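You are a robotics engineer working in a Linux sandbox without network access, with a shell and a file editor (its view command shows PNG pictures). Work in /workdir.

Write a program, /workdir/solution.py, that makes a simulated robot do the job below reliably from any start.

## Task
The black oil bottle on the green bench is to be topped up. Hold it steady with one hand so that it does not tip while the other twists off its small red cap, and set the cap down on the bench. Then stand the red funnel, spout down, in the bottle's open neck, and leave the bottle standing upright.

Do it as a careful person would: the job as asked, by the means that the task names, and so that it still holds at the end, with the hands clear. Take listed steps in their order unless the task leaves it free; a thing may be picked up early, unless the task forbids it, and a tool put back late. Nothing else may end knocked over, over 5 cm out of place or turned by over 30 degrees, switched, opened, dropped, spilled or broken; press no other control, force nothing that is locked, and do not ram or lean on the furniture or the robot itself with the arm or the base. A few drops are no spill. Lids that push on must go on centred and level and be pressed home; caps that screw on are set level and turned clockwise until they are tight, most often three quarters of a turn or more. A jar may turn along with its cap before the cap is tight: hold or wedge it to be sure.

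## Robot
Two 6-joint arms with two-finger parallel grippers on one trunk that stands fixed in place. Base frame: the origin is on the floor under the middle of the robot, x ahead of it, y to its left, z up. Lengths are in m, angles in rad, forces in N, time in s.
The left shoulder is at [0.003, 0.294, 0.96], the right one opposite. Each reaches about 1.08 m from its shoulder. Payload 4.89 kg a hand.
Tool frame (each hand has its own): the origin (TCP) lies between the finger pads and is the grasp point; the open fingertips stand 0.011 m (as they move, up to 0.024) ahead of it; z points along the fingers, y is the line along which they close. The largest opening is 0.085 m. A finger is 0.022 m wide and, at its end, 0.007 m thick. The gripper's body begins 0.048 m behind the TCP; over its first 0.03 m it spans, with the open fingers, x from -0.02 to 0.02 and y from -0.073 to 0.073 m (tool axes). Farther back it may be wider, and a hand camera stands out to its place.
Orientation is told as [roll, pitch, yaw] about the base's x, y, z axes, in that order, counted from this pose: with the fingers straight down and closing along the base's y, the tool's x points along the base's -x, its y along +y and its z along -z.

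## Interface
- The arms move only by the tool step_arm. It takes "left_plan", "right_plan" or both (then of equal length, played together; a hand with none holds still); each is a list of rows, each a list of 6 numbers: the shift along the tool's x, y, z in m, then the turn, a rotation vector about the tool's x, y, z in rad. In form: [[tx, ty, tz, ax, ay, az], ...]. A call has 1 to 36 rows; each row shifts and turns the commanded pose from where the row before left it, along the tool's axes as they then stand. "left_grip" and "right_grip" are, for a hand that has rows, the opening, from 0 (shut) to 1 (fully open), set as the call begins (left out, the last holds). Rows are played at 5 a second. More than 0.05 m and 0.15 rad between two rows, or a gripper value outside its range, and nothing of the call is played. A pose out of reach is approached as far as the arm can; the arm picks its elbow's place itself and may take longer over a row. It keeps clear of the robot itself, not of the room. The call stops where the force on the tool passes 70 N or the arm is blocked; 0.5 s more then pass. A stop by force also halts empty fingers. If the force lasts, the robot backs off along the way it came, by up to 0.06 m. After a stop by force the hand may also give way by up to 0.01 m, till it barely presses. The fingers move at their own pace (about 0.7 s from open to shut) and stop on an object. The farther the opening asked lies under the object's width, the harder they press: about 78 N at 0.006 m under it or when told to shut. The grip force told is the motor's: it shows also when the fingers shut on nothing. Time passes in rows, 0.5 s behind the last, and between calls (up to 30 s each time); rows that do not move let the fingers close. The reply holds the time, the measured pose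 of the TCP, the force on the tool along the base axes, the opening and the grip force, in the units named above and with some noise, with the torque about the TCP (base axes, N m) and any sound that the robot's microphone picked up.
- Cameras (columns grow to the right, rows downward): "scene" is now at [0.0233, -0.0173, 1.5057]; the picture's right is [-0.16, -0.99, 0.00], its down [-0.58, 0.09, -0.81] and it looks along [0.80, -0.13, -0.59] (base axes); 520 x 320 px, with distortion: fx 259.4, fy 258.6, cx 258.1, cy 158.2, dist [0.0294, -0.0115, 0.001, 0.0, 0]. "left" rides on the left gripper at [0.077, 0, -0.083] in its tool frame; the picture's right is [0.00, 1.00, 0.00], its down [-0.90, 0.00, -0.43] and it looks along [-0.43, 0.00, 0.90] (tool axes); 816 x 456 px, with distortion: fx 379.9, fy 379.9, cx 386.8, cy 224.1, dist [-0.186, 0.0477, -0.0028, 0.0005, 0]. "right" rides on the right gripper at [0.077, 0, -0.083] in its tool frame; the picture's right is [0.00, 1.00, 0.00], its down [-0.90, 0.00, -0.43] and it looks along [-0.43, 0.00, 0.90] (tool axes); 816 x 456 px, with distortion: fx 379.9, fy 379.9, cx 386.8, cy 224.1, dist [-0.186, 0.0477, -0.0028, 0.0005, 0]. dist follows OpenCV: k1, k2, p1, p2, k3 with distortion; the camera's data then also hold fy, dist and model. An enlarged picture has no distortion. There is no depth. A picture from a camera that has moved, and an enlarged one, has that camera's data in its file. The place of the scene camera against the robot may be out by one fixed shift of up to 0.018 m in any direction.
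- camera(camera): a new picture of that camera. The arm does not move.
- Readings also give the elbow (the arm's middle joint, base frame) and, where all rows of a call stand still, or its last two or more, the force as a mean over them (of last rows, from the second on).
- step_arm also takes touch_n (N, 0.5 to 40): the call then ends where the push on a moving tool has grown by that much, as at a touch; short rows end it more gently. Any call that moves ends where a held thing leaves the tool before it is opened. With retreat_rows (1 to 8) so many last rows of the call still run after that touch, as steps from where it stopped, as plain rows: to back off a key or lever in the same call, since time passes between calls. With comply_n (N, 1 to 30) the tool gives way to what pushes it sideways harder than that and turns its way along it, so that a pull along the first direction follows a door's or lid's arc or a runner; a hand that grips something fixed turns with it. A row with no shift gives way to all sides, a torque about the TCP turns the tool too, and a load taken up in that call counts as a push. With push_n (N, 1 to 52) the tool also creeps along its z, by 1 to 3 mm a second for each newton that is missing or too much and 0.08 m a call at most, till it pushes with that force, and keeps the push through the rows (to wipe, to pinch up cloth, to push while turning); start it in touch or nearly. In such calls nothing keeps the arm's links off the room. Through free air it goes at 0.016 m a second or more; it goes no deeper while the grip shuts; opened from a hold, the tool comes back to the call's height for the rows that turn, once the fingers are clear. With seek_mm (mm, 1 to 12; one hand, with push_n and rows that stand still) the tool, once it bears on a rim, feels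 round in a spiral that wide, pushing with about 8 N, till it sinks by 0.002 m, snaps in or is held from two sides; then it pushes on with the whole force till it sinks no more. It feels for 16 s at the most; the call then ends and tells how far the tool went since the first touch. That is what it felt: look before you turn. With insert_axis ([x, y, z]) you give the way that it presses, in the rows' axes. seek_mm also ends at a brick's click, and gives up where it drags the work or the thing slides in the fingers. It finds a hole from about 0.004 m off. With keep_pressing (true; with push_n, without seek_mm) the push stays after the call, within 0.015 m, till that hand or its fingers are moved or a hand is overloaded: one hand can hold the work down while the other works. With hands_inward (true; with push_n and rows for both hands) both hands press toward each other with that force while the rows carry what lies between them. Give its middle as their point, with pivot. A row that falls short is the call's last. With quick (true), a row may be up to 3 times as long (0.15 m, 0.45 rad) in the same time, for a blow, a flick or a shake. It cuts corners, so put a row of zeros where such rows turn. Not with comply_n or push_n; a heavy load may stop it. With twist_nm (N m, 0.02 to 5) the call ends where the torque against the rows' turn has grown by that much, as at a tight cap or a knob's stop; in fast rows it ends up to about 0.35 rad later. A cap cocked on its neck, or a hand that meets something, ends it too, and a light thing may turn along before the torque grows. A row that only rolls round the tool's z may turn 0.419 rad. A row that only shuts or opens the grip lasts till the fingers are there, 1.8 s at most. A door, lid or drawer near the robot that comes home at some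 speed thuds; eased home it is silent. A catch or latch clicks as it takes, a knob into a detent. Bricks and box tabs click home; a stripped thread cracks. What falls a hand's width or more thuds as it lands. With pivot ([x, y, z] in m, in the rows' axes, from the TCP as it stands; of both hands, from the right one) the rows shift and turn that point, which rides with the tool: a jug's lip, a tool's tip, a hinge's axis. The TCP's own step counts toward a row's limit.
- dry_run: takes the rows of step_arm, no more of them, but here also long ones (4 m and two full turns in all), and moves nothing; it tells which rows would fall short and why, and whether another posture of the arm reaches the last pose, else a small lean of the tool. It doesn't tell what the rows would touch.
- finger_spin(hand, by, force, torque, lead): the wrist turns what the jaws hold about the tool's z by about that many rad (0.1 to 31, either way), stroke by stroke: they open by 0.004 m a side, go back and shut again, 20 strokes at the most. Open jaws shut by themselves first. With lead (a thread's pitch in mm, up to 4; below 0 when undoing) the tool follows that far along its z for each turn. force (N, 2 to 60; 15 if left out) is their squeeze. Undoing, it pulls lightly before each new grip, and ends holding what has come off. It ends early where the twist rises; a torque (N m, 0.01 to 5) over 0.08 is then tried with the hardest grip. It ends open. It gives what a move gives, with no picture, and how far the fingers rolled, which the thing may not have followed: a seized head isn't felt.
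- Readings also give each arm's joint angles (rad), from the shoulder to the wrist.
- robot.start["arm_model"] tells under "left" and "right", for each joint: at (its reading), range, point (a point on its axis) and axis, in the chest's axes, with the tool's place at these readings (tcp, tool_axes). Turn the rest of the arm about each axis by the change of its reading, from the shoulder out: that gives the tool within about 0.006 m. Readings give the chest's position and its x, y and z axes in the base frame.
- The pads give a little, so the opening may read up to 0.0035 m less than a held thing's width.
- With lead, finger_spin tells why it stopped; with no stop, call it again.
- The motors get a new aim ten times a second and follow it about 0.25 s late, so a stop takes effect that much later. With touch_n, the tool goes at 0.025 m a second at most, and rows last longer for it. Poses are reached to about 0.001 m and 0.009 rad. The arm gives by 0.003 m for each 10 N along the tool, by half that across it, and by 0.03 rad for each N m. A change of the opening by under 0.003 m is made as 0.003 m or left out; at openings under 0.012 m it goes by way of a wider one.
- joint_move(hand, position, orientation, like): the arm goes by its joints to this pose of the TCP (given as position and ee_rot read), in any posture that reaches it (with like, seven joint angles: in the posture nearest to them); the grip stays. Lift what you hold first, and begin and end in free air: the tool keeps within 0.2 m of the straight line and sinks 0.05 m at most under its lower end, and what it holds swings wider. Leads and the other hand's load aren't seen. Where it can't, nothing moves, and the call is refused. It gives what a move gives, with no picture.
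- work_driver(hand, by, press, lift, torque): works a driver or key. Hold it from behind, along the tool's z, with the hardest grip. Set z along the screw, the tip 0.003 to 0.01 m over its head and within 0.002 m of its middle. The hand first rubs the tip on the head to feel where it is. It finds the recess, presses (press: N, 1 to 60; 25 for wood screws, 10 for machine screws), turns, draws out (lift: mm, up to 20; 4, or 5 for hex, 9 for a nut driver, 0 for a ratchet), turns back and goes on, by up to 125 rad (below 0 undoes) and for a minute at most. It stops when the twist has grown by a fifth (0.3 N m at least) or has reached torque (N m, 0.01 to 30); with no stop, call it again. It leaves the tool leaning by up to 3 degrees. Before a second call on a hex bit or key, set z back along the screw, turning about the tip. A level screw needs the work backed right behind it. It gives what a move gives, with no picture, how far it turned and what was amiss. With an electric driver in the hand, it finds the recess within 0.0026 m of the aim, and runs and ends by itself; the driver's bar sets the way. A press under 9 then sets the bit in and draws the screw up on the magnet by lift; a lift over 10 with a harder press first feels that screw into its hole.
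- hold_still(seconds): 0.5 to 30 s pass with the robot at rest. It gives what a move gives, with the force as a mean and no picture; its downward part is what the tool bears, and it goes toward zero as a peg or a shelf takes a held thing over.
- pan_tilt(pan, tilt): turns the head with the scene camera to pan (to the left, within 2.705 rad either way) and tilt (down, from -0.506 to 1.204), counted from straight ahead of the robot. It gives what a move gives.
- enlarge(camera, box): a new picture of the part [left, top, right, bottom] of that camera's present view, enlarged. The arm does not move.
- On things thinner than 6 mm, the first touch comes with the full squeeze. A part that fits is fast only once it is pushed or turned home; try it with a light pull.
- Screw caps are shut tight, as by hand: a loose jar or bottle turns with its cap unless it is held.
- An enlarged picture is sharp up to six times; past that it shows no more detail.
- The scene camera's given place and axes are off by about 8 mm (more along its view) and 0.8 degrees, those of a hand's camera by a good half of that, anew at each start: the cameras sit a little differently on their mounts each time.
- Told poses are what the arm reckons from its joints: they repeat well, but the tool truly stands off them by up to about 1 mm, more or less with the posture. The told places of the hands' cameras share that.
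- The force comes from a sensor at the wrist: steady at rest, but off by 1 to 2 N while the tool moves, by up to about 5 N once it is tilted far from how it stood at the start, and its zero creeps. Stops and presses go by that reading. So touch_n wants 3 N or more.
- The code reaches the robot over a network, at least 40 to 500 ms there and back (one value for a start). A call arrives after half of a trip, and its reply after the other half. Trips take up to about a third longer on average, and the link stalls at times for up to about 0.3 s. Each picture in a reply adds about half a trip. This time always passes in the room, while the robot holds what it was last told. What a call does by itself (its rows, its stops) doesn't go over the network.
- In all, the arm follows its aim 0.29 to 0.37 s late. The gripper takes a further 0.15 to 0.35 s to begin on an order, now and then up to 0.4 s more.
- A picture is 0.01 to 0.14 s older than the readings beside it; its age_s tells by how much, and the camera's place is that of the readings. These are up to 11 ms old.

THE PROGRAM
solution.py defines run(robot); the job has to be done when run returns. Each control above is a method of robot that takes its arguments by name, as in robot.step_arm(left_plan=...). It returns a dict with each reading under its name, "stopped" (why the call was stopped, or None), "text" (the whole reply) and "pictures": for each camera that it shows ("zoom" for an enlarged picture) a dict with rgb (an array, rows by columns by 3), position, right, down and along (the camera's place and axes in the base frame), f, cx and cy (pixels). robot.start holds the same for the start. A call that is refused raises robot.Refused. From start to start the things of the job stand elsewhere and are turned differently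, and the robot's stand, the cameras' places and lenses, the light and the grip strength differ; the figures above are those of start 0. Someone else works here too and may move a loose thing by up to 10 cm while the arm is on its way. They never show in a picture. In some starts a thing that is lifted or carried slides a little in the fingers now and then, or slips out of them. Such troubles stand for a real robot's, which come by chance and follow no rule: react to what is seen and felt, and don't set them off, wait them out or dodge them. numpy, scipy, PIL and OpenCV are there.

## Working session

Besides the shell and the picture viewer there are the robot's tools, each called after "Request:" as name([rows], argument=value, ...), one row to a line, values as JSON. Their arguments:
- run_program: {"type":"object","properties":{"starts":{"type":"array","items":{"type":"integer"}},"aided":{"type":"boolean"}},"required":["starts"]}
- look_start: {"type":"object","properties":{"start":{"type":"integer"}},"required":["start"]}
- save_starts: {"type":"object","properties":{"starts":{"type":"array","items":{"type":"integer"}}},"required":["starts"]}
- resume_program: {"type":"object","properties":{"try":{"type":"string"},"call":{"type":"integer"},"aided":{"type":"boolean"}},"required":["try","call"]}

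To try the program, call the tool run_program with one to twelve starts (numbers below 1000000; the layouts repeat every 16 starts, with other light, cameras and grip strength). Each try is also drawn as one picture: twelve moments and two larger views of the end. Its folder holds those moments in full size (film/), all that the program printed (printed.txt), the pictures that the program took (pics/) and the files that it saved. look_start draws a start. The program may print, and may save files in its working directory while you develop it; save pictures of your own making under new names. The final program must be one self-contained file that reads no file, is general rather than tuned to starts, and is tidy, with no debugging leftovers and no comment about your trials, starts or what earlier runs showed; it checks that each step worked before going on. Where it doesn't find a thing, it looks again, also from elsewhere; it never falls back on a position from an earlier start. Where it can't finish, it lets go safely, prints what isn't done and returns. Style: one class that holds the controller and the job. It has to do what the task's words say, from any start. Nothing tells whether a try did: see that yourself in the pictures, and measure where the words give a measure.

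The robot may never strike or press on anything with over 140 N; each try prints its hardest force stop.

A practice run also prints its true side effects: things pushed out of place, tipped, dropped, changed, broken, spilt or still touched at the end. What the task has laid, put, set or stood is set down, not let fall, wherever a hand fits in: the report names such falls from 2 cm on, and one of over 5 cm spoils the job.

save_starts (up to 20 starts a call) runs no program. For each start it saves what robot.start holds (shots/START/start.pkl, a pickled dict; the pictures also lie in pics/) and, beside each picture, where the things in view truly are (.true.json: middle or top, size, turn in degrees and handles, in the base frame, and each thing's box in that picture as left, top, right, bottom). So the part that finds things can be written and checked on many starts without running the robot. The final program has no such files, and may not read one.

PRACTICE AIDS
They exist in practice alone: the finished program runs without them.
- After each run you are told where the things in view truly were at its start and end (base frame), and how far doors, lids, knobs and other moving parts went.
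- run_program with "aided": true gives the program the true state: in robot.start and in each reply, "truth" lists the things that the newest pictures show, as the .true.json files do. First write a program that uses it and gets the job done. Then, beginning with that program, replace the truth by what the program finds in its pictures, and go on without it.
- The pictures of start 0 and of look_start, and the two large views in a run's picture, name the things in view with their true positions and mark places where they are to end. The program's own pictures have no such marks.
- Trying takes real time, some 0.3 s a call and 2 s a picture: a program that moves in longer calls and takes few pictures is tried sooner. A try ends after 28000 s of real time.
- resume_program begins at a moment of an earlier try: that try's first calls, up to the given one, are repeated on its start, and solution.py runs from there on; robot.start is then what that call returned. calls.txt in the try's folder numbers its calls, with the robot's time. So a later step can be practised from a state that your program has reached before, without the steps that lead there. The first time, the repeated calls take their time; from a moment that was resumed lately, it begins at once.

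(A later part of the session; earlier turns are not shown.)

```bash
cd /workdir && sed -n 1,420p dev/main_v10.py
```

```text
"""Open the oil bottle and stand the funnel in its neck.

The right hand holds the bottle while the left one twists the cap off and sets it down.
The right hand then takes the funnel by its spout, turns it over and lowers it into the neck.
Things are located by fitting their outlines to the pictures of the two hand cameras.
"""
import itertools
import warnings
from types import SimpleNamespace

import cv2
import numpy as np
from scipy.optimize import minimize
from scipy.spatial.transform import Rotation

HANDS = ("left", "right")
OTHER = {"left": "right", "right": "left"}
UP = np.array([0.0, 0.0, 1.0])
FINGERS_DOWN = np.diag([-1.0, 1.0, -1.0])
BENCH = 0.85
TURNING_HEIGHT = BENCH + 0.17
BENCH_X = np.arange(0.5, 1.3, 0.005)
BENCH_Y = np.arange(-0.7, 0.8, 0.005)

# The left arm; the right one is its mirror image.
ARM_BASE = np.array([0.06, 0.42, 0.96])
UPPER_ARM, FOREARM, WRIST_OFFSET, WRIST_LINK, TOOL_LENGTH = 0.425, 0.392, 0.134, 0.1, 0.242
FULL_STRETCH, EASY_STRETCH = 0.808, 0.79
FULL_BEND, EASY_BEND, ROLL_LIMIT = (0.15, 2.55), (0.3, 2.28), 3.03
OPEN = 0.085
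CAMERA_PLACE = np.array([0.077, 0.0, -0.083])
CAMERA_TILT = 0.445
# Palm, body, camera and wrist as boxes (lowest and highest corner) in the tool frame.
HAND_BOXES = np.array([
    [[-0.020, -0.040, -0.080], [0.020, 0.040, -0.048]],
    [[-0.040, -0.050, -0.190], [0.040, 0.050, -0.078]],
    [[0.040, -0.022, -0.115], [0.097, 0.022, -0.074]],
    [[-0.055, -0.055, -0.300], [0.055, 0.055, -0.190]]])
# Edges of a finger pad (start, end, brighter side), with y counted from the pad's face.
PAD_EDGES = np.array([
    [[11.0, 1.4, -24.0], [11.0, 1.4, 6.0], [0, 1, 0]],
    [[11.0, 6.7, -24.0], [11.0, 6.7, 1.0], [0, -1, 0]],
    [[11.0, 0.0, -24.0], [11.0, 0.0, 6.0], [-1, 0, 0]],
    [[-10.8, 0.0, -20.0], [-10.8, 0.0, 6.0], [-1, 0, 0]],
    [[-9.0, 0.0, -26.4], [9.0, 0.0, -26.4], [0, 0, 1]],
    [[-6.0, 0.0, 10.9], [6.0, 0.0, 10.9], [0, 0, 1]]]) / 1000

BOTTLE_WIDTH, NECK_TOP = 0.056, 0.223
CAP_WIDTH, CAP_HEIGHT, CAP_SEAT = 0.039, 0.0225, 0.203
FUNNEL_HEIGHT, FUNNEL_RADIUS, FUNNEL_SEAT = 0.125, 0.08, 0.067
SPOUT_GRIP, SPOUT_WIDTH, WALL_WIDTH = 0.089, 0.018, 0.004


def distance(a, b):
    return float(np.linalg.norm(np.subtract(a, b)))


def rotation(vector):
    return cv2.Rodrigues(np.asarray(vector, float))[0]


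def rotation_vector(R):
    return Rotation.from_matrix(R).as_rotvec()


def yaw(angle):
    return rotation(angle * UP)


def wrap(angle):
    return (angle + np.pi) % (2 * np.pi) - np.pi


def ramp(x, zero, one):
    return np.clip((x - zero) / (one - zero), 0, 1)


def aim(heading, dip, roll=0.0):
    """Tool axes that point to heading and dip below level; at roll 0 the camera is on top."""
    z = np.array([np.cos(heading) * np.cos(dip), np.sin(heading) * np.cos(dip), -np.sin(dip)])
    y = np.array([np.sin(heading), -np.cos(heading), 0.0])
    return np.column_stack([np.cross(y, z), y, z]) @ yaw(roll)


def frame(p, R):
    return SimpleNamespace(p=np.asarray(p, float), R=R)


def compose(outer, inner):
    return frame(outer.p + outer.R @ inner.p, outer.R @ inner.R)


def inverse(pose):
    return frame(-pose.R.T @ pose.p, pose.R.T)


def raised(pose, height):
    return frame(pose.p + height * UP, pose.R)


def drawn_back(pose, length):
    return frame(pose.p - length * pose.R[:, 2], pose.R)


def beside(insertion):
    """Where the funnel waits to be looked at: above the bench, to the right of the neck."""
    return frame(insertion.p + [0.0, -0.08, 0.04], insertion.R)


def between(start, end, step, turn):
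    """Evenly spaced poses that lead from start (left out) to end."""
    swing = rotation_vector(start.R.T @ end.R)
    count = int(np.ceil(max(distance(start.p, end.p) / step, np.linalg.norm(swing) / turn, 1)))
    return [frame(start.p + (end.p - start.p) * part, start.R @ rotation(swing * part))
            for part in np.arange(1, count + 1) / count]


def solve_arm(hand, pose, posture):
    """Joint angles, stretch and first wrist joint; posture -1 has the wrist flipped over."""
    mirror = np.diag([1.0, 1.0 if hand == "left" else -1.0, 1.0])
    x, _, z = (mirror @ pose.R).T
    wrist = mirror @ pose.p - TOOL_LENGTH * z - ARM_BASE
    offset = min(WRIST_OFFSET / np.hypot(*wrist[:2]), 1.0)
    swing = np.arctan2(wrist[1], wrist[0]) + np.arcsin(offset)
    outward = np.array([np.cos(swing), np.sin(swing), 0.0])
    normal = np.array([-outward[1], outward[0], 0.0])
    link = posture * np.cross(z, normal)
    bend = np.arctan2(posture * np.linalg.norm(link), -z @ normal)
    link /= np.linalg.norm(link) + 1e-12
    wrist -= WRIST_LINK * link
    stretch = np.hypot(wrist @ outward, wrist[2])
    cosine = (stretch ** 2 - UPPER_ARM ** 2 - FOREARM ** 2) / (2 * UPPER_ARM * FOREARM)
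    elbow = np.arccos(np.clip(cosine, -1, 1))
    shoulder = (np.arctan2(wrist @ outward, wrist[2])
                - np.arctan2(FOREARM * np.sin(elbow), UPPER_ARM + FOREARM * np.cos(elbow)))
    pitch = 1.8 + wrap(shoulder + elbow + np.pi / 2 - np.arctan2(link @ outward, link[2]) - 1.8)
    roll = np.arctan2(np.cross(link, x) @ z, -link @ x)
    return SimpleNamespace(joints=[-swing, shoulder, 0.0, elbow, pitch, bend, roll],
                           stretch=stretch, wrist=mirror @ (wrist + ARM_BASE))


def finger_boxes(gap):
    """Pads and their linkages as boxes in the tool frame."""
    half, ahead = gap / 2, 0.013 * np.sqrt(max(1 - gap / OPEN, 0))
    boxes = np.array([[[-0.012, half, -0.030], [0.012, half + 0.014, 0.012 + ahead]],
                      [[-0.020, half - 0.005, -0.075], [0.020, half + 0.032, ahead - 0.026]]])
    return np.concatenate([boxes, np.sort(boxes * [1, -1, 1], axis=1)])


def lowest(boxes, pose):
    return pose.p[2] + (boxes * pose.R[2]).min(axis=1).sum(axis=1).min()


def box_points(box, pose, count=2):
    grid = np.meshgrid(*np.linspace(*box, count).T)
    return np.reshape(grid, (3, -1)).T @ pose.R.T + pose.p


def section(height, half_length, half_width=None, corner=None):
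    """A level circle, or a rectangle with rounded corners."""
    half_width = half_width or half_length
    corner = corner or half_width
    angles = (np.arange(24) + 0.5) * np.pi / 12
    outward = np.column_stack([np.cos(angles), np.sin(angles)])
    flat = corner * outward + np.sign(outward) * [half_length - corner, half_width - corner]
    return np.column_stack([flat, np.full(len(flat), height)])


def loft(colour, *sections):
    """A shape: a list of convex pieces, each with its colour, that join the sections."""
    return [(colour, np.vstack([section(*low), section(*high)]))
            for low, high in zip(sections, sections[1:])]


def placed(shape, pose):
    return [(colour, points @ pose.R.T + pose.p) for colour, points in shape]


def surface(pieces):
    """Points spread over the sides of lofted pieces."""
    points = []
    for _, piece in pieces:
        low, high = np.split(piece, 2)
        rings = np.linspace(low, high, 2 + int(distance(low[0], high[0]) / 0.02))
        points.append(np.linspace(rings, np.roll(rings, 1, axis=1), 4)[:3].reshape(-1, 3))
    return np.unique(np.round(np.vstack(points) / 0.005), axis=0) * 0.005


BODY = loft("black", (0.001, 0.0565, 0.0265, 0.018), (0.136, 0.0565, 0.0265, 0.018),
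            (0.155, 0.0555, 0.025, 0.0165), (0.17, 0.042, 0.022, 0.02), (0.185, 0.027, 0.021),
            (0.196, 0.0155))
SHUT_BOTTLE = BODY + loft("red", (CAP_SEAT, CAP_WIDTH / 2), (CAP_SEAT + CAP_HEIGHT, CAP_WIDTH / 2))
OPEN_BOTTLE = BODY + loft("black", (0.196, 0.0165), (NECK_TOP, 0.0165))
CAP = loft("red", (0.0, CAP_WIDTH / 2), (CAP_HEIGHT, CAP_WIDTH / 2))
FUNNEL = loft("red", (0.0, 0.0575), (0.004, 0.0575), (0.072, 0.008), (FUNNEL_HEIGHT, 0.0062))
BOTTLE_POINTS = surface(OPEN_BOTTLE)


def standing(x, y, heading=0.0):
    return frame([x, y, BENCH], yaw(heading))


def lying(x, y, heading):
    """The funnel resting on its rim and the tip of its spout, which points to heading."""
    R = aim(heading, 0.39)
    return frame(np.array([x, y, BENCH + 0.04]) - 0.035 * R[:, 2], R)


def seated(bottle, sink=0.0, nod=0.0, lean=0.0):
    """The funnel sitting in the bottle's neck."""
    neck = frame(bottle.p + (NECK_TOP - sink) * UP, FINGERS_DOWN @ rotation([nod, lean, 0.0]))
    return drawn_back(neck, FUNNEL_SEAT)


def project(view, points):
    local = (points - view.origin) @ view.axes.T
    pixels = view.focal * local[..., :2] / np.maximum(local[..., 2:], 0.01) + view.centre
    return np.clip(pixels, -4000, 4000)


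def sample(image, pixels):
    pixels = pixels.astype(np.float32)
    return cv2.remap(image, pixels[..., 0], pixels[..., 1], cv2.INTER_LINEAR)


def fill(mask, pixels, value):
    cv2.fillConvexPoly(mask, cv2.convexHull((pixels * 16).astype(np.int32)), value, cv2.LINE_8, 4)


def blank(view, points):
    """Take the outline of the points, and a little more, out of what the view shows."""
    if ((points - view.origin) @ view.axes[2]).min() > 0.01:
        pixels = np.vstack([project(view, points) + nudge
                            for nudge in itertools.product((-3, 3), repeat=2)])
        for image in (view.seen, *view.evidence.values()):
            fill(image, pixels, 0)


def outlines(view, pieces, margin=0):
    """For each colour, the pixels that the pieces cover within a window of the view."""
    pixels = [project(view, points) for _, points in pieces]
    corners, size = np.vstack(pixels), view.seen.shape[::-1]
    low = np.clip(corners.min(0) - margin, 0, size).astype(int)
    high = np.clip(corners.max(0) + margin + 2, 0, size).astype(int)
    masks = {}
    if (high > low).all():
        for (colour, _), outline in zip(pieces, pixels):
            mask = masks.setdefault(colour, np.zeros((high - low)[::-1], np.uint8))
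            fill(mask, outline - low, 1)
    return masks, np.s_[low[1]:high[1], low[0]:high[0]]


def support(view, pieces):
    """Sum of the evidence for the pieces' colours inside their outlines."""
    masks, window = outlines(view, pieces)
    return sum(cv2.mean(view.evidence[colour][window], mask)[0] * cv2.countNonZero(mask)
               for colour, mask in masks.items())


def coverage(views, pieces):
    """Share of the right colour inside the outlines, and its share just outside them."""
    hits, areas = np.zeros(2), np.zeros(2)
    for view in views:
        masks, window = outlines(view, pieces, margin=10)
        for colour, mask in masks.items():
            rim = cv2.dilate(mask, np.ones((15, 15))) - cv2.dilate(mask, np.ones((5, 5)))
            zones = np.array([mask, rim]) * view.seen[window]
            hits += (zones * view.colours[colour][window]).sum(axis=(1, 2))
            areas += zones.sum(axis=(1, 2))
    return hits / areas if areas.min() > 150 else np.zeros(2)


def climb(score, start, steps):
    """The parameters near start at which score is highest."""
    best = np.array(start, float)
    simplex = np.vstack([np.zeros(len(best)), np.eye(len(best))]) - 0.25
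    for scale in np.outer([1.0, 0.3], steps):
        found = minimize(lambda u: -score(best + u * scale), simplex[0], method="Nelder-Mead",
                         options={"initial_simplex": simplex, "xatol": 0.05, "fatol": np.inf})
        best = best + found.x * scale
    return best


def fit(views, shape, pose_of, starts, steps):
    """The pose, among those that pose_of(*parameters) gives, whose outline matches best.

    Each view counts by its distance, so that a close one does not drown out a far one.
    """
    middle = np.vstack([points for _, points in placed(shape, pose_of(*starts[0]))]).mean(axis=0)

    def score(parameters):
        pieces = placed(shape, pose_of(*parameters))
        return sum(distance(view.origin, middle) * support(view, pieces) for view in views)

    pose = pose_of(*max((climb(score, start, steps) for start in starts), key=score))
    pose.cover, outside = coverage(views, placed(shape, pose))
    pose.contrast = pose.cover - outside
    return pose


def clearest(fits, least):
    """The fit within the bench area whose contrast is highest and above least, or None."""
    fits = [pose for pose in fits if pose.contrast > least
            and BENCH_X[0] < pose.p[0] < BENCH_X[-1] and BENCH_Y[0] < pose.p[1] < BENCH_Y[-1]]
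    return max(fits, key=lambda pose: pose.contrast, default=None)


def likely_places(views, probes, count):
    """Places on the bench above which the views show the probes' colours at their heights."""
    x, y = np.meshgrid(BENCH_X, BENCH_Y, indexing="ij")
    merit = sum(sample(cv2.blur(view.evidence[colour], (9, 9)),
                       project(view, np.dstack([x, y, np.full_like(x, BENCH + height)])))
                for view in views for colour, height in probes)
    merit = cv2.blur(merit, (3, 3))
    for _ in range(count):
        best = np.unravel_index(merit.argmax(), merit.shape)
        if merit[best] <= 0:
            return
        yield x[best], y[best]
        merit[np.hypot(x - x[best], y - y[best]) < 0.07] = 0


class OilBottleJob:
    """Controller and job. A step that can't be done raises RuntimeError."""

    def __init__(self, robot):
        self.robot = robot
        self.state = robot.start
        self.mount = {hand: np.zeros(3) for hand in HANDS}
        self.load = dict.fromkeys(HANDS)
        self.bottle_shape = SHUT_BOTTLE
        self.bottle = self.funnel = self.cap = None
        self.measured_foot = self.room = None
        self.undone = []

    # ---- The job ----

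    def run(self):
        steps = [(self.prepare, "find the bottle and the funnel"),
                 (self.hold_bottle, "hold the bottle"),
                 (self.twist_cap_off, "twist the cap off"),
                 (self.set_cap_down, "set the cap down"),
                 (self.seat_funnel, "stand the funnel in the neck")]
        for index, (step, _) in enumerate(steps):
            try:
                step()
            except (RuntimeError, self.robot.Refused) as reason:
                self.let_go()
                self.undone.append(f"{', '.join(name for _, name in steps[index:])} ({reason})")
                break
        if self.undone:
            print(f"Not done: {'; '.join(self.undone)}.")
        else:
            print("Done: the cap is on the bench and the funnel stands in the upright bottle.")

    def prepare(self):
        self.travel("left", self.lookout("left"))
        self.set_posture("right", -1)
        for hand in HANDS:
            self.calibrate(hand, [self.robot.start["pictures"][hand], self.picture(hand)])
        self.survey()

    def hold_bottle(self):
        """Get the bottle into the right hand, standing where both arms can work on it."""
        self.set_posture("right", -1)
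        self.measured_foot = None
        for _ in range(8):
            grip, shift = self.plan_bottle()
            hand = grip.hand
            if self.close_in(grip, lambda: self.track_bottle(self.look(*HANDS)), self.bottle):
                held = self.squeeze_bottle(hand)
                if held and shift is not None:
                    held = self.carry_bottle(hand, shift)
                    self.set_gap(hand, BOTTLE_WIDTH + 0.012)
                    held = held and grip.steadies and self.squeeze_bottle(hand)
                if held:
                    return
            self.withdraw(hand)
            self.survey()
        raise RuntimeError("the bottle could not be gripped")

    def carry_bottle(self, hand, shift):
        """Lift the bottle just off the bench, shift and turn it, and stand it down again."""
        start, grip = self.pose(hand), compose(inverse(self.bottle), self.pose(hand))
        path = [compose(pose, grip) for pose in self.bottle_path(shift)]
        carried = (self.move(hand, raised(start, 0.008), step=0.004)
                   and self.follow(hand, [raised(pose, 0.008) for pose in path]))
        here = self.pose(hand)
        self.move(hand, raised(here, start.p[2] - here.p[2] - 0.004), step=0.003, touch_n=6)
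        self.bottle = compose(frame([*here.p[:2], start.p[2]], here.R), inverse(grip))
        return carried

    def twist_cap_off(self):
        R = aim(np.arctan2(*(self.bottle.p - ARM_BASE)[1::-1]), np.pi / 2, np.pi)
        top = (CAP_SEAT + CAP_HEIGHT - 0.001) * UP
        for torque in (2.0, 2.5, 3.0, 4.0, 5.0):
            if not self.holds("right", BOTTLE_WIDTH):
                raise RuntimeError("the hold on the bottle was lost")
            self.travel("left", frame(self.bottle.p + top + 0.042 * UP, R))
            for _ in range(2):
                if not self.centre_on_cap():
                    if self.measured_foot is None:
                        raise RuntimeError("the cap is not to be seen on the bottle")
                    self.bottle_shape = OPEN_BOTTLE
                    return
                self.move("left", frame(self.bottle.p + top, R), step=0.008, touch_n=8)
            self.call("finger_spin", hand="left", by=-7.5, force=40, torque=torque, lead=-3)
            if self.holds("left", CAP_WIDTH) and self.lift_cap():
                self.bottle_shape = OPEN_BOTTLE
                return
            self.set_gap("left", OPEN)
            self.move("left", frame(self.bottle.p + top + 0.042 * UP, self.pose("left").R))
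        raise RuntimeError("the cap did not come off")

    def lift_cap(self):
        here = self.pose("left")
        if self.move("left", raised(here, 0.035), step=0.007, touch_n=10) and self.laden("left"):
            self.load["left"] = SimpleNamespace(
                shape=CAP, pose=frame([0, 0, CAP_HEIGHT], FINGERS_DOWN),
                rest=frame([*here.p[:2], BENCH + CAP_HEIGHT], here.R))
```

```bash
cd /workdir && sed -n 420,830p dev/main_v10.py
```

```text
                rest=frame([*here.p[:2], BENCH + CAP_HEIGHT], here.R))
        return self.load["left"] is not None

    def set_cap_down(self):
        """Set the cap down; if it slips out on the way, pick it up and set it down anew."""
        for _ in range(4):
            placed_well = self.load["left"] and self.put_down("left")
            self.withdraw("right")
            if placed_well and self.track_cap():
                return
            self.cap = self.search(self.find_cap)
            grip = self.cap and self.plan_cap_grip()
            if not grip:
                break
            if self.close_in(grip, self.track_cap, self.cap) and self.grasp(grip, CAP):
                self.cap = None
                self.lift_cap()
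            if not self.load["left"]:
                self.withdraw("left")
        if not (self.load["left"] and self.put_down("left")):
            self.undone.append("set the cap down (it slipped out and could not be taken again)")

    def seat_funnel(self):
        self.survey()
        for _ in range(8):
            self.set_posture("right", -1 if self.funnel.R[2, 2] > 0.5 else 1)
            grip = self.plan_spout_grip()
            goal = grip and self.plan_insertion(self.bottle, inverse(grip.pose))
            if not grip:
                self.swing_funnel()
            elif not goal:
                self.hold_bottle()
            elif self.take_funnel(grip):
                backdrop = self.watch_neck(goal)
                if not (self.turn_over(goal) and self.insert_funnel(goal, backdrop)):
                    self.put_down("right")
            self.withdraw("right")
            self.survey()
            if self.funnel.p[2] > BENCH + NECK_TOP:
                return
        raise RuntimeError("the funnel does not stand in the neck")

    def take_funnel(self, grip):
        if self.close_in(grip, self.track_funnel, self.funnel) and self.grasp(grip, FUNNEL):
            self.funnel = None
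        return self.funnel is None

    def swing_funnel(self):
        """Pinch the rim of a lying funnel and lay it crosswise in front of the right arm."""
        rim = frame([0.055, 0.0, 0.005], rotation([0.0, -0.63, 0.0]) @ yaw(-np.pi / 2))
        if self.funnel.R[2, 2] > 0.5 or not self.can_grip("right", compose(self.funnel, rim),
                                                          self.obstacles(without=FUNNEL)):
            raise RuntimeError("the funnel is out of reach")
        if self.take_funnel(SimpleNamespace(hand="right", pose=rim, width=WALL_WIDTH)):
            self.load["right"].rest = compose(lying(0.75, -0.35, 1.4), rim)
            self.move("right", raised(self.pose("right"), 0.04), step=0.01)
            self.put_down("right")

    def turn_over(self, goal):
        """Lift the funnel and turn its spout down, low over open bench near the bottle."""
        here, load = self.pose("right"), self.load["right"]
        load.rest = frame(np.maximum(here.p, [0.0, self.bottle.p[1] - 0.35, 0.0]), here.R)
        spot = load.rest = self.plan_put_down("right")
        turned = self.rolled("right", raised(spot, TURNING_HEIGHT - spot.p[2]),
                             0.85 * self.roll("right", goal))
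        return (self.move("right", raised(here, 0.065), step=0.015)
                and self.travel("right", turned, step=0.03))

    def insert_funnel(self, goal, backdrop):
        """Bring the spout over the neck and put it in; False if the funnel is still in hand."""
        load, stop = self.load["right"], beside(goal)
        for _ in range(10):
            before = self.bottle
            if not (self.travel("right", stop, step=0.03) and self.track_insertion(backdrop)):
                return False
            goal = self.plan_insertion(self.bottle, load.pose, goal)
            if goal is None:
                return False
            stop = beside(goal)
            if distance(self.bottle.p, before.p) < 0.02:
                if self.tip_offset()[0] > 0.015:
                    stop = raised(goal, 0.04)
                elif self.lower_spout(goal, backdrop):
                    return True
        return False

    def lower_spout(self, goal, backdrop):
        """Go down gently and let the funnel slide home; False if the spout missed the neck."""
        self.move("right", raised(goal, 0.035))
        self.move("right", goal, step=0.004, touch_n=4)
        if not (self.track_insertion(backdrop) and self.may_release(goal)):
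            self.measured_foot = None
            self.move("right", raised(goal, 0.04), step=0.01)
            return False
        first = self.gap("right") + 0.003
        for gap in (first, first + 0.004, 0.03, 0.037, 0.045, 0.055, 0.065, 0.075, OPEN):
            self.set_gap("right", gap)
        self.load["right"], self.funnel = None, seated(self.bottle)
        return True

    def may_release(self, goal):
        """Whether the tip is in the neck or, held too short for that, squarely over it."""
        aside, above = self.tip_offset()
        lowered = self.pose("right").p[2] < goal.p[2] + 0.006
        return (aside < 0.01 and above < -0.005) or (aside < 0.005 and lowered)

    def tip_offset(self):
        """How far the tip of the held funnel is beside and above the middle of the mouth."""
        funnel = compose(self.pose("right"), self.load["right"].pose)
        tip = drawn_back(funnel, -FUNNEL_HEIGHT).p - self.bottle.p
        return np.hypot(*tip[:2]), tip[2] - NECK_TOP

    def let_go(self):
        """Set down what is held and take both hands away, as far as that can be done."""
        for hand in HANDS:
            try:
                if self.load[hand]:
                    self.put_down(hand)
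                self.withdraw(hand)
            except (RuntimeError, self.robot.Refused) as reason:
                print(f"The {hand} hand could not be cleared ({reason}).")

    # ---- Handling ----

    def close_in(self, grip, track, thing):
        """Approach a grip in stages, looking at each; False if the thing has been moved."""
        for back, allowed in ((0.13, 0.02), (0.065, 0.014), (0.0, 0.013)):
            go = self.travel if back > 0.1 else self.move
            if not go(grip.hand, drawn_back(compose(thing, grip.pose), back), step=0.03):
                return False
            before, thing = thing, track()
            if thing is None or distance(thing.p, before.p) > allowed:
                return False
        return self.move(grip.hand, compose(thing, grip.pose), step=0.005)

    def squeeze_bottle(self, hand):
        self.set_gap(hand, BOTTLE_WIDTH + 0.005)
        self.set_gap(hand, BOTTLE_WIDTH - 0.009)
        return self.holds(hand, BOTTLE_WIDTH)

    def holds(self, hand, width):
        return abs(self.gap(hand) - width) < 0.007 and self.state[hand + "_grasp_force"] > 5

    def laden(self, hand):
        return 0.002 < self.gap(hand) and self.state[hand + "_grasp_force"] > 5

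    def grasp(self, grip, shape):
        """Shut the hand on the cap or the funnel, and note what it then carries."""
        self.set_gap(grip.hand, grip.width + 0.012)
        self.set_gap(grip.hand, 0.0)
        held = self.laden(grip.hand) and self.gap(grip.hand) < grip.width + 0.006
        if held:
            self.load[grip.hand] = SimpleNamespace(shape=shape, pose=inverse(grip.pose),
                                                   rest=self.pose(grip.hand))
        return held

    def put_down(self, hand):
        """Set the load on a free part of the bench; False if it left the hand before."""
        load = self.load[hand]
        if self.laden(hand):
            spot = self.plan_put_down(hand)
            stops = [raised(spot, 0.045)]
            if (self.pose(hand).R @ spot.R.T)[2, 2] < 0.8:
                stops.insert(0, self.rolled(hand, raised(spot, TURNING_HEIGHT - spot.p[2]),
                                            0.85 * self.roll(hand, self.pose(hand))))
            if all(self.travel(hand, stop, step=0.03) for stop in stops):
                self.move(hand, raised(spot, -0.02), step=0.004, touch_n=4)
            elif self.laden(hand):
                raise RuntimeError("the way to the bench is blocked")
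        landed = self.laden(hand)
        if landed and load.shape is CAP:
            self.cap = standing(*self.pose(hand).p[:2])
        elif landed:
            self.funnel = compose(self.pose(hand), load.pose)
        self.load[hand] = None
        self.set_gap(hand, self.gap(hand) + 0.008)
        self.withdraw(hand)
        return landed

    def withdraw(self, hand):
        """Open the hand and draw it back from what it is near."""
        if self.gap(hand) < OPEN - 0.003:
            self.set_gap(hand, OPEN)
        here = self.pose(hand)
        back = here.R[:, 2] * [1, 1, here.R[2, 2] < 0]
        if self.clearance(hand, here, self.obstacles()) < 0.06:
            self.move(hand, frame(here.p - 0.11 * back, here.R), step=0.02)

    # ---- Planning ----

    def lookout(self, hand, offset=(0.0, 0.0, 0.0)):
        """A pose from which the hand's camera overlooks the bench."""
        side = 1 if hand == "left" else -1
        place = (np.array([0.45, 0.25, 1.4]) + offset) * [1, side, 1]
        return self.camera_pose(hand, place, -0.1 * side, 0.75 if self.posture(hand) > 0 else 0.92)

    def camera_pose(self, hand, place, heading, dip):
        if self.posture(hand) > 0:
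            R = aim(heading, dip + CAMERA_TILT, np.pi)
        else:
            R = aim(heading, dip - CAMERA_TILT)
        return frame(place - R @ CAMERA_PLACE, R)

    def watch_neck(self, insertion):
        """Aim the left camera at the neck from the side; tell which pixels are red already."""
        across = np.arctan2(insertion.R[1, 2], insertion.R[0, 2]) - np.pi / 2
        target = self.bottle.p + [0.0, -0.03, 0.3]
        for turn, dip in itertools.product((0.0, 0.2, 0.4, 0.6, 0.8), (0.6, 0.45)):
            place = target - 0.32 * aim(across + turn, dip)[:, 2]
            pose = self.camera_pose("left", place, across + turn, dip)
            path = self.reaches("left", pose) and self.find_way("left", pose)
            if path and self.follow("left", path):
                red = self.view("left").colours["red"] > 0.3
                return cv2.dilate(red.astype(np.uint8), np.ones((5, 5))) > 0
        raise RuntimeError("the neck can't be watched")

    @staticmethod
    def bottle_grips():
        """Grips on the body, in the bottle's frame; skewed ones turn it into line as they shut."""
        kinds = [("right", 0.0, 0.0, 0.02, 0.1)]
        kinds += [("left", dip, np.pi, 0.03, 0.118) for dip in (0.7, 0.5, 0.9)]
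        kinds += [("right", dip, 0.0, 0.035, 0.115) for dip in (0.3, 0.55)]
        for skew, kind, end in itertools.product((0.0, -0.33, 0.33), kinds, (0.0, np.pi)):
            hand, dip, roll, short, height = kind
            pose = frame(yaw(end) @ [-short, 0.0, height], aim(end + skew, dip, roll))
            yield SimpleNamespace(hand=hand, pose=pose, skew=skew, steadies=dip == skew == 0)

    def bottle_path(self, shift, step=0.015):
        """The bottle's poses along a shift (x, y, turn)."""
        count = int(np.ceil(max(np.hypot(*shift[:2]) / step, abs(shift[2]) / (5 * step), 1)))
        return [frame(self.bottle.p + [x, y, 0.0], yaw(turn) @ self.bottle.R)
                for x, y, turn in np.linspace(np.zeros(3), shift, count + 1)[1:]]

    def plan_bottle(self):
        """A grip, and the least shift (None if none is needed) that makes the job possible."""
        funnel = surface(placed(FUNNEL, self.funnel))
        grips = [grip for grip in self.bottle_grips()
                 if self.can_grip(grip.hand, compose(self.bottle, grip.pose), funnel)]
        holds = [grip for grip in self.bottle_grips() if grip.steadies]
        for grip in grips:
            if grip.steadies and self.workable(self.bottle, grip, funnel, FULL_STRETCH - 0.005):
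                return grip, None
        for stretch, room in ((EASY_STRETCH, 0.065), (FULL_STRETCH - 0.009, 0.05)):
            for grip, shift in itertools.product(grips, self.bottle_shifts(stretch, room)):
                path = self.bottle_path(shift, step=0.05)
                end = compose(path[-1], grip.pose)
                bottle = frame(path[-1].p, yaw(grip.skew) @ path[-1].R)
                if (self.room_around(bottle) > room and self.reaches(grip.hand, end, stretch)
                        and any(self.workable(bottle, hold, funnel, stretch)
                                for hold in ([grip] if grip.steadies else holds))
                        and self.can_grip(grip.hand, end, funnel)
                        and self.can_carry(grip, path, funnel)):
                    return grip, shift
        raise RuntimeError("the bottle can't be brought to where both hands reach it")

    def bottle_shifts(self, stretch, room):
        """Shifts to bare places where the left hand reaches the cap, the smallest first."""
        offsets = [(x, y) for x in np.arange(-30, 15) * 0.01 for y in np.arange(-15, 20) * 0.02
                   if self.room_at(self.bottle.p + [x, y, 0.0]) > room
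                   and self.cap_in_reach(self.bottle.p + [x, y, 0.0], stretch)]
        return sorted(((x, y, turn) for x, y in offsets for turn in np.arange(-12, 13) * 0.22),
                      key=lambda shift: np.hypot(*shift[:2]) + 0.06 * abs(shift[2]))

    def cap_in_reach(self, foot, stretch):
        above = frame(foot + (CAP_SEAT + CAP_HEIGHT + 0.04) * UP, FINGERS_DOWN)
        return solve_arm("left", above, 1).stretch < stretch

    def workable(self, bottle, hold, funnel, stretch):
        """Whether a bottle standing so can be held, opened and given the funnel."""
        return (self.cap_in_reach(bottle.p, stretch)
                and distance(bottle.p, self.funnel.p) > 0.17
                and self.can_grip("right", compose(bottle, hold.pose), funnel, stretch)
                and self.plan_insertion(bottle, inverse(self.spout_grip()),
                                        stretch=stretch, margin=0.016) is not None)

    def can_grip(self, hand, pose, obstacles, stretch=FULL_STRETCH, margin=0.018):
        """Whether the open hand can come to the pose along its fingers."""
        return all(self.reaches(hand, drawn_back(pose, back), stretch)
                   and self.clearance(hand, drawn_back(pose, back), obstacles) > margin
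                   for back in (0.0, 0.065, 0.13))

    def can_carry(self, grip, path, funnel):
        poses = [compose(bottle, grip.pose) for bottle in path]
        return (min(map(self.room_around, path)) > min(0.045, self.room_around(self.bottle) - 0.005)
                and self.passable(grip.hand, [compose(self.bottle, grip.pose)] + poses)
                and all(self.clearance(grip.hand, pose, funnel) > 0.018 for pose in poses))

    def plan_cap_grip(self):
        obstacles = self.obstacles(without=CAP)
        for margin, dip, heading in itertools.product((0.018, 0.009), (np.pi / 2, 1.2, 0.9),
                                                      np.arange(16) * np.pi / 8):
            grip = frame((0.026 + 0.003 * np.cos(dip)) * UP, aim(heading, dip, np.pi))
            if self.can_grip("left", compose(self.cap, grip), obstacles, margin=margin):
                return SimpleNamespace(hand="left", pose=grip, width=CAP_WIDTH)
        return None

    @staticmethod
    def spout_grip(heading=0.0, dip=0.1, ahead=0.008):
        """A grip on the spout, in the funnel's frame, with the camera on the tip's side."""
        R = aim(heading, dip)
        return frame(SPOUT_GRIP * UP - ahead * R[:, 2], R)

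    def plan_spout_grip(self):
        """The most comfortable grip on the spout, or None if the hand can't get at it."""
        obstacles, options = self.obstacles(without=FUNNEL), []
        for heading, dip, ahead in itertools.product(np.arange(48) * np.pi / 24,
                                                     (0.1, -0.1, -0.3), (0.008, 0.012)):
            grip = self.spout_grip(heading, dip, ahead)
            pose = compose(self.funnel, grip)
            fingers = np.concatenate([finger_boxes(OPEN), finger_boxes(SPOUT_WIDTH)])
            if lowest(fingers, pose) > BENCH + 0.002 and self.can_grip("right", pose, obstacles):
                bend = solve_arm("right", pose, self.posture("right")).joints[5]
                room = min(self.clearance("right", pose, obstacles), 0.1)
                cost = abs(abs(bend) - np.pi / 2) - 15 * room - 10 * dip + 50 * ahead
                options.append((cost, grip))
        _, grip = min(options, key=lambda option: option[0], default=(None, None))
        return grip and SimpleNamespace(hand="right", pose=grip, width=SPOUT_WIDTH)

    def plan_insertion(self, bottle, in_hand, former=None, stretch=FULL_STRETCH, margin=0.006):
        """The tool pose that has the spout as deep in the neck as the pads allow, or None."""
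        axis = in_hand.R[:, 2]
        tip = in_hand.p + FUNNEL_HEIGHT * axis
        if tip[0] < 0.002:
            return None
        depth = min(tip[0] - 0.015, 0.03)
        body = BOTTLE_POINTS @ bottle.R.T + bottle.p
        upright = np.arctan2(axis[2], axis[0])
        best, least = None, np.inf
        headings = np.arange(-3, 16) * 0.1
        for heading, (lean, twist) in itertools.product(headings, (
                (0.0, 0.0), (0.0, 0.06), (0.0, -0.06), (0.0, 0.12), (0.0, -0.12), (0.12, 0.12),
                (0.12, -0.12))):
            R = aim(heading, upright + lean, np.pi + twist)
            cost = np.hypot(lean, twist)
            if former is not None:
                change = np.linalg.norm(rotation_vector(former.R.T @ R))
                cost += 0.5 * change if change < 0.6 else np.inf
            pose = frame(bottle.p + (NECK_TOP - depth) * UP - R @ tip, R)
            if cost < least and all(self.reaches("right", stop, stretch) for stop in (
                    pose, raised(pose, 0.04), beside(pose), drawn_back(pose, 0.11))):
                room = self.clearance("right", pose, body, HAND_BOXES)
                cost += 10 * max(0.025 - room, 0)
                if room > margin and cost < least:
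                    best, least = pose, cost
        return best

    def plan_put_down(self, hand):
        """A tool pose, near to where the load was taken, that rests it on open bench."""
        rest, obstacles = self.load[hand].rest, self.obstacles()
        places = [rest.p + [x, y, 0.0]
                  for x, y in itertools.product(np.arange(-15, 16) * 0.02, repeat=2)]
        if hand == "left" and self.pose("right").p[2] < BENCH + 0.3:
            places = [place for place in places if place[1] > self.bottle.p[1] + 0.1]
        places.sort(key=lambda place: distance(place, rest.p) - 3 * min(self.room_at(place), 0.11))
        for place, turn in itertools.product(places, (0.0, -0.3, 0.3)):
            spot = frame(place, yaw(turn) @ rest.R)
            if self.room_at(place) > 0.06 and all(
                    self.reaches(hand, stop) and self.clearance(hand, stop, obstacles) > 0.05
                    for stop in (spot, raised(spot, TURNING_HEIGHT - place[2]))):
                return spot
        raise RuntimeError("there is no free place on the bench")

    def reaches(self, hand, pose, stretch=FULL_STRETCH, bends=EASY_BEND):
        arm = solve_arm(hand, pose, self.posture(hand))
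        pitch, bend, roll = arm.joints[4:]
        return (0.25 < arm.stretch < stretch and -1.1 < pitch < 4.7 and abs(roll) < ROLL_LIMIT
                and bends[0] < abs(bend) < bends[1] and arm.wrist[2] > BENCH + 0.1)

    def passable(self, hand, poses):
        """Whether the arm can run through the poses without its wrist having to jump."""
        joints = [solve_arm(hand, pose, self.posture(hand)).joints for pose in poses]
        return (all(self.reaches(hand, pose, FULL_STRETCH + 0.005, FULL_BEND) for pose in poses[1:])
                and np.abs(np.diff(joints, axis=0)).max() < 1.0)

    def obstacles(self, without=None):
        things = [(self.bottle_shape, self.bottle), (CAP, self.cap), (FUNNEL, self.funnel)]
        points = [surface(placed(shape, pose)) for shape, pose in things
                  if pose is not None and shape is not without]
        return np.vstack(points or [np.zeros(3)])

    def clearance(self, hand, pose, points, boxes=None):
        """Distance of the hand (open, unless boxes are given) and its wrist from the points."""
        if boxes is None:
            boxes = np.concatenate([HAND_BOXES, finger_boxes(OPEN)])
        local = ((points - pose.p) @ pose.R)[:, None]
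        outside = np.maximum(np.maximum(boxes[:, 0] - local, local - boxes[:, 1]), 0)
        wrist = solve_arm(hand, pose, self.posture(hand)).wrist
        return min(np.sqrt((outside ** 2).sum(2).min()),
                   np.linalg.norm(points - wrist, axis=1).min() - 0.075,
                   np.inf if lowest(HAND_BOXES, pose) > BENCH + 0.015 else 0.0)

    def room_at(self, point):
        """Radius of the bare bench around a point."""
        row, column = np.searchsorted(BENCH_X, point[0]), np.searchsorted(BENCH_Y, point[1])
        room = self.room[min(row, len(BENCH_X) - 1), min(column, len(BENCH_Y) - 1)]
        if self.funnel is not None:
            room = min(room, distance(self.funnel.p[:2], point[:2]) - FUNNEL_RADIUS)
        return room

    def room_around(self, bottle):
        return min(self.room_at(bottle.p + along * bottle.R[:, 0]) for along in (-0.03, 0.03))

    # ---- Moving ----

    def call(self, control, **arguments):
        self.state = getattr(self.robot, control)(**arguments)
        return self.state

    def pose(self, hand):
        turn = Rotation.from_euler("xyz", self.state[hand + "_ee_rot"]).as_matrix()
        return frame(self.state[hand + "_position"], turn @ FINGERS_DOWN)
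```

```bash
cd /workdir && sed -n 830,1170p dev/main_v10.py
```

```text
        return frame(self.state[hand + "_position"], turn @ FINGERS_DOWN)

    def gap(self, hand):
        return self.state[hand + "_finger_gap"]

    def posture(self, hand):
        return 1 if self.state[hand + "_joint angles"][5] > 0 else -1

    def hand_boxes(self, hand):
        return np.concatenate([HAND_BOXES, finger_boxes(self.gap(hand))])

    def set_gap(self, hand, gap):
        self.call("step_arm", **{hand + "_plan": [[0.0] * 6],
                                 hand + "_grip": float(np.clip(gap / OPEN, 0, 1))})

    def rows(self, hand, poses):
        steps = [compose(inverse(a), b) for a, b in zip([self.pose(hand)] + poses, poses)]
        return {hand + "_plan": [np.r_[step.p, rotation_vector(step.R)].tolist() for step in steps]}

    def follow(self, hand, poses, **options):
        """Run through closely spaced poses; False if the hand stopped short of the last."""
        for first in range(0, len(poses), 35):
            part = poses[first:first + 35]
            part = between(self.pose(hand), part[0], 0.0495, 0.145) + part[1:]
            stopped = self.call("step_arm", **self.rows(hand, part), **options)["stopped"]
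            miss = compose(inverse(part[-1]), self.pose(hand))
            if (stopped or np.linalg.norm(miss.p) > 0.012
                    or np.linalg.norm(rotation_vector(miss.R)) > 0.08):
                return False
        return True

    def clear_of_robot(self, hand, poses):
        spaced = poses[::-(len(poses) // 36 + 1)][::-1]
        return "fall short" not in self.robot.dry_run(**self.rows(hand, spaced))["text"]

    def move(self, hand, goal, step=0.04, **options):
        return self.follow(hand, between(self.pose(hand), goal, step, 0.1), **options)

    def travel(self, hand, goal, step=0.045):
        path = self.find_way(hand, goal, step)
        if not path:
            raise RuntimeError(f"the {hand} hand has no clear way")
        return self.follow(hand, path)

    def find_way(self, hand, goal, step=0.045):
        """The first of several ways to a pose that keeps clear of everything known, or None."""
        start, load = self.pose(hand), self.load[hand]
        boxes = self.hand_boxes(hand)
        if load:
            points = surface(placed(load.shape, load.pose))
            boxes = np.concatenate([boxes, [[points.min(0), points.max(0)]]])
        obstacles = np.vstack([self.obstacles()] + [box_points(box, self.pose(OTHER[hand]), 4)
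                                                    for box in self.hand_boxes(OTHER[hand])])
        needed = min(0.03, *(0.7 * self.clearance(hand, end, obstacles, boxes)
                             for end in (start, goal)))
        for via in self.detours(start, goal):
            stops = [start, *via, goal]
            path = [pose for a, b in zip(stops, stops[1:]) for pose in self.leg(hand, a, b, step)]
            if (self.passable(hand, [start] + path)
                    and all(self.clearance(hand, pose, obstacles, boxes) >= needed for pose in path)
                    and self.clear_of_robot(hand, path)):
                return path
        return None

    @staticmethod
    def detours(start, goal):
        """Lists of stops on the way: none, above the goal or the start, nearer to the robot."""
        yield []
        for nearer, rise in itertools.product((0.0, 0.1, 0.2), (0.0, 0.08, 0.16, 0.26)):
            height = max(start.p[2], goal.p[2]) + rise
            first, last = (frame([end.p[0] - nearer, end.p[1], height], end.R)
                           for end in (start, goal))
            yield from ([last], [first], [first, last])

    def roll(self, hand, pose):
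        return solve_arm(hand, pose, self.posture(hand)).joints[6]

    def rolled(self, hand, pose, roll):
        """The pose turned about the fingers so that the last joint stands at roll."""
        sense = 1 if hand == "left" else -1
        return frame(pose.p, pose.R @ yaw(sense * (self.roll(hand, pose) - roll)))

    def leg(self, hand, start, end, step):
        """A straight way on which the last joint turns evenly, and so keeps within its range."""
        swing = Rotation.align_vectors([end.R[:, 2]], [start.R[:, 2]])[0].as_matrix()
        count = max(distance(start.p, end.p) / step, np.linalg.norm(rotation_vector(swing)) / 0.1,
                    abs(self.roll(hand, end) - self.roll(hand, start)) / 0.11, 1)
        coarse = [frame(start.p + part * (end.p - start.p),
                        rotation(part * rotation_vector(swing)) @ start.R)
                  for part in np.linspace(0, 1, int(np.ceil(count)) + 1)]
        rolls = np.linspace(self.roll(hand, start), self.roll(hand, end), len(coarse))
        coarse = [self.rolled(hand, pose, roll) for pose, roll in zip(coarse, rolls)]
        return [pose for a, b in zip(coarse, coarse[1:]) for pose in between(a, b, 0.049, 0.135)]

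    def set_posture(self, hand, posture):
        """Flip the wrist, in front of the robot, while the fingers point toward its middle."""
        if self.posture(hand) == posture:
            return
        side = 1 if hand == "left" else -1
        wrist = np.array([0.4, 0.42 * side, 1.36])
        inward = side * (np.arcsin(WRIST_OFFSET / (wrist[0] - ARM_BASE[0])) - np.pi / 2)
        sides = {}
        for sign in (1, -1):
            R = aim(inward, 0.5 * sign, side * np.pi / 2)
            sides[sign] = frame(wrist + TOOL_LENGTH * R[:, 2], R)
        self.travel(hand, sides[-posture])
        goal = sides[posture]
        with warnings.catch_warnings():
            warnings.simplefilter("ignore")
            angles = Rotation.from_matrix(goal.R @ FINGERS_DOWN).as_euler("xyz")
        self.call("joint_move", hand=hand, position=goal.p.tolist(), orientation=angles.tolist(),
                  like=np.array(solve_arm(hand, goal, posture).joints).tolist())
        if self.posture(hand) != posture:
            raise RuntimeError(f"the {hand} wrist did not flip")
        self.travel(hand, self.lookout(hand))

    # ---- Seeing ----

    def picture(self, hand):
        return self.robot.camera(camera=hand)["pictures"][hand]

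    @staticmethod
    def undistorted(picture):
        """The picture as a pinhole camera would see it, with room for its corners."""
        size, margin = np.array(picture["rgb"].shape[1::-1]), np.array([90, 40])
        centre = np.array([picture["cx"], picture["cy"]])
        lens = np.diag([picture["f"], picture.get("fy", picture["f"]), 1.0])
        pinhole = np.diag([picture["f"], picture["f"], 1.0])
        lens[:2, 2], pinhole[:2, 2] = centre, centre + margin
        source = cv2.initUndistortRectifyMap(lens, np.array(picture.get("dist", [0.0] * 5), float),
                                             None, pinhole, (size + 2 * margin).tolist(),
                                             cv2.CV_32FC2)[0]
        return SimpleNamespace(
            rgb=sample(cv2.GaussianBlur(picture["rgb"].astype(np.float32), (0, 0), 0.7), source),
            seen=((source >= 0) & (source <= size - 1)).all(axis=2).astype(np.uint8),
            origin=np.array(picture["position"]), focal=picture["f"], centre=centre + margin,
            axes=np.array([picture["right"], picture["down"], picture["along"]]))

    def calibrate(self, hand, pictures):
        """Find how far a hand camera sits off its told place, from the edges of the open pads."""
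        views = [self.undistorted(picture) for picture in pictures]
        view, pose = views[-1], self.pose(hand)
        shade = np.mean([np.log(each.rgb.mean(axis=2) + 25) for each in views], axis=0)
        pad = PAD_EDGES + [[0, self.gap(hand) / 2, 0]] * np.array([[1], [1], [0]])
        start, end, side = (np.concatenate([pad, pad * [1, -1, 1]]) @ pose.R.T).swapaxes(0, 1)
        edges = np.linspace(start, end, 14, axis=1) + pose.p
        pixels = project(view, edges)
        across = (pixels[:, -1:] - pixels[:, :1])[..., ::-1] * [-1, 1]
        across *= np.sign(np.sum(across * (project(view, edges + side[:, None]) - pixels), axis=2,
                                 keepdims=True)[:, :1]) / np.linalg.norm(across, axis=2)[..., None]

        def sharpness(offset, image, width):
            at = project(view, edges - pose.R @ offset)
            rise = sample(image, at + width * across) - sample(image, at - width * across)
            return np.tanh(rise / 0.35).mean()

        blurred = cv2.GaussianBlur(shade, (0, 0), 2.4)
        grid = itertools.product(np.arange(-9, 10) * 0.0015, np.arange(-12, 13) * 0.001,
                                 np.arange(-11, 12) * 0.0015)
        rough = max(grid, key=lambda offset: sharpness(offset, blurred, 2.5))
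        offset = climb(lambda offset: sharpness(offset, shade, 1.3), rough, [0.0007] * 3)
        if sharpness(offset, shade, 1.3) > 0.35:
            self.mount[hand] = offset

    def look(self, *hands):
        return [self.view(hand) for hand in hands]

    def view(self, hand):
        """A new picture, sorted into colours, with the robot's own hands blanked out."""
        view = self.undistorted(self.picture(hand))
        view.origin += self.pose(hand).R @ self.mount[hand]
        r, g, b = cv2.split(view.rgb)
        bench = (g > r + 25) & (g > b + 8) & (view.seen > 0)
        level = np.median(g[bench]) if bench.mean() > 0.02 else 145.0
        green = ramp(g - r, 0.08 * level, 0.2 * level) * ramp(g - b, -0.03 * level, 0.04 * level)
        red = ramp((r - g) / (r + g + 20), 0.03, 0.2) * ramp(r - g, 0.08 * level, 0.16 * level)
        black = ramp(view.rgb.max(axis=2), 0.62 * level, 0.35 * level) * (1 - green) * (1 - red)
        red *= ramp((g - b) / np.maximum(r - b, 1), 0.35, 0.26)
        glare = (g > 1.1 * level) & (g > r) & (g > b)
        view.colours = {"red": red, "black": black, "bench": np.maximum(green, glare)}
        view.evidence = {"red": ((1.3 * red - 0.3 - 0.7 * green) * view.seen).astype(np.float32),
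                         "black": ((black - green - 0.3 * red) * view.seen).astype(np.float32)}
        for box in finger_boxes(self.gap(hand)):
            blank(view, box_points(box, self.pose(hand)))
        for box in self.hand_boxes(OTHER[hand]):
            blank(view, box_points(box, self.pose(OTHER[hand])))
        return view

    def search(self, find):
        """Look over the bench, if need be from several places; None if find has no result."""
        for offset in ((0, 0, 0), (0.05, 0.17, -0.05), (0.07, -0.07, -0.06), (-0.05, 0.1, 0.05)):
            self.go_to_lookouts(offset)
            found = find(self.look(*HANDS))
            if found:
                self.go_to_lookouts()
                return found
        return None

    def go_to_lookouts(self, offset=(0.0, 0.0, 0.0)):
        for hand in reversed(HANDS):
            if distance(self.lookout(hand, offset).p, self.pose(hand).p) > 0.02:
                self.travel(hand, self.lookout(hand, offset))

    def survey(self):
        """Find the bottle, the funnel and the bare bench."""
        def find(views):
            funnel = self.find_bottle(views) and self.find_funnel(views)
            if funnel:
                self.funnel = funnel
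                self.map_bench(views)
            return funnel

        if not self.search(find):
            raise RuntimeError("the upright bottle or the funnel is not to be seen")

    def find_bottle(self, views):
        probes = [("black", 0.02), ("black", 0.13), ("black", 0.16), ("black", 0.18),
                  (self.bottle_shape[-1][0], 0.205)]
        guesses = [[(x, y, heading) for heading in np.arange(4) * np.pi / 4]
                   for x, y in likely_places(views, probes, 6)]
        return self.fit_bottle(views, guesses, 0.42)

    def track_bottle(self, views):
        heading = np.arctan2(self.bottle.R[1, 0], self.bottle.R[0, 0])
        return self.fit_bottle(views, [[(*self.bottle.p[:2], heading)]], 0.35)

    def fit_bottle(self, views, guesses, least):
        """Update the bottle's pose from the best of the guesses; None if none of them fits."""
        bottle = clearest([fit(views, self.bottle_shape, standing, starts, [0.008, 0.008, 0.2])
                           for starts in guesses], least)
        if bottle:
            self.bottle = bottle
            if self.measured_foot is not None and distance(bottle.p, self.measured_foot) < 0.02:
                bottle.p = self.measured_foot
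        return bottle

    def centre_on_cap(self):
        """Measure the bottle's place from a close look at its cap; False if there is none."""
        starts = [self.bottle.p[:2] + along * self.bottle.R[:2, 0] for along in (-0.02, 0.0, 0.02)]
        view = self.view("left")
        for _, piece in placed(FUNNEL, self.funnel):
            blank(view, piece)
        cap = fit([view], CAP, lambda x, y: raised(standing(x, y), CAP_SEAT), starts, [0.005] * 2)
        if cap.contrast < 0.35:
            return False
        self.bottle.p = self.measured_foot = cap.p - CAP_SEAT * UP
        return True

    def find_cap(self, views):
        """A lone red spot of the cap's size on a part of the bench that was bare before."""
        others = placed(FUNNEL, self.funnel) + placed(OPEN_BOTTLE, self.bottle)
        for view, (_, piece) in itertools.product(views, others):
            blank(view, piece)
        fits = [fit(views, CAP, standing, [place], [0.008, 0.008])
                for place in likely_places(views, [("red", 0.015)], 25) if self.room_at(place) > 0]
        return clearest([cap for cap in fits if cap.cover - cap.contrast < 0.12], 0.5)

    def track_cap(self):
        """Update the place of the cap on the bench; None if it is no longer about there."""
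        cap = clearest([fit(self.look("left"), CAP, standing, [self.cap.p[:2]], [0.006] * 2)], 0.4)
        self.cap = cap or self.cap
        return cap

    def find_funnel(self, views):
        """The funnel's pose: sitting in the neck, standing on its rim or lying on its side."""
        for view, (_, piece) in itertools.product(views, placed(BODY, self.bottle)):
            blank(view, piece)
        if self.bottle_shape is OPEN_BOTTLE:
            funnel = fit(views, FUNNEL, lambda *play: seated(self.bottle, *play), [np.zeros(3)],
                         [0.005, 0.08, 0.08])
            if (funnel.cover > 0.8 and funnel.R[2, 2] < -0.92
                    and abs(funnel.p[2] - seated(self.bottle).p[2]) < 0.02):
                return funnel
        probes = [("red", height) for height in (0.02, 0.04, 0.06)]
        fits = [fit(views, FUNNEL, standing, [place], [0.015, 0.015])
                for place in likely_places(views, probes, 10)]
        for near in list(fits):
            starts = [(*near.p[:2], heading) for heading in np.arange(6) * np.pi / 3]
            fits.append(fit(views, FUNNEL, lying, starts, [0.015, 0.015, 0.3]))
        return clearest(fits, 0.62)

    def track_funnel(self):
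        """Update the pose of the funnel on the bench; None if it is no longer about there."""
        near = self.funnel

        def pose_of(x, y, turn=0.0):
            return frame(near.p + [x, y, 0.0], yaw(turn) @ near.R)

        steps = [0.006, 0.006] if near.R[2, 2] > 0.5 else [0.006, 0.006, 0.1]
        funnel = clearest([fit(self.look("right"), FUNNEL, pose_of, [np.zeros(len(steps))], steps)],
                          0.4)
        self.funnel = funnel or near
        return funnel

    def track_insertion(self, backdrop):
        """Update the bottle's pose and how the funnel sits between the pads."""
        if not self.laden("right"):
            return False
        view, tool, load = self.view("left"), self.pose("right"), self.load["right"]
        view.seen[backdrop] = view.evidence["red"][backdrop] = 0

        def pose_of(x, z, turn):
            return compose(tool, compose(frame([x, 0.0, z], rotation([0.0, turn, 0.0])), load.pose))

        funnel = fit([view], FUNNEL, pose_of, [(0, 0, 0), (0, -0.02, 0)], [0.006, 0.006, 0.12])
        load.pose = compose(inverse(tool), funnel)
        before, neck_hidden = self.bottle, distance(tool.p[:2], self.bottle.p[:2]) < 0.05
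        if not self.track_bottle([view]) or distance(self.bottle.p, before.p) > 0.02:
            return funnel.contrast > 0.6 and self.find_bottle([view]) is not None
        if neck_hidden:
            self.bottle = before
        return funnel.contrast > 0.6

    def map_bench(self, views):
        """For each point of the bench, the distance to its edge or to the nearest other thing."""
        for view in views:
            blank(view, np.vstack([section(0.0, FUNNEL_RADIUS), section(FUNNEL_HEIGHT, 0.01)])
                  @ self.funnel.R.T + self.funnel.p)
        x, y = np.meshgrid(BENCH_X, BENCH_Y, indexing="ij")
        points = np.dstack([x, y, np.full_like(x, BENCH)])
        seen = np.array([sample(view.seen, project(view, points)) > 0 for view in views])
        green = np.array([sample(view.colours["bench"].astype(np.float32),
                                 project(view, points)) > 0.5 for view in views])
        under = [np.hypot(x - thing.p[0], y - thing.p[1]) < radius
                 for thing, radius in ((self.bottle, 0.08), (self.funnel, 0.11))]
        bare = (seen & green).any(axis=0) | (np.any(under, axis=0) & ~seen.any(axis=0))
        bare = cv2.medianBlur(bare.astype(np.uint8), 5)
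        bare[[0, -1]] = bare[:, [0, -1]] = 0
        self.room = cv2.distanceTransform(bare, cv2.DIST_L2, 5) * (BENCH_X[1] - BENCH_X[0])


def run(robot):
    OilBottleJob(robot).run()
```

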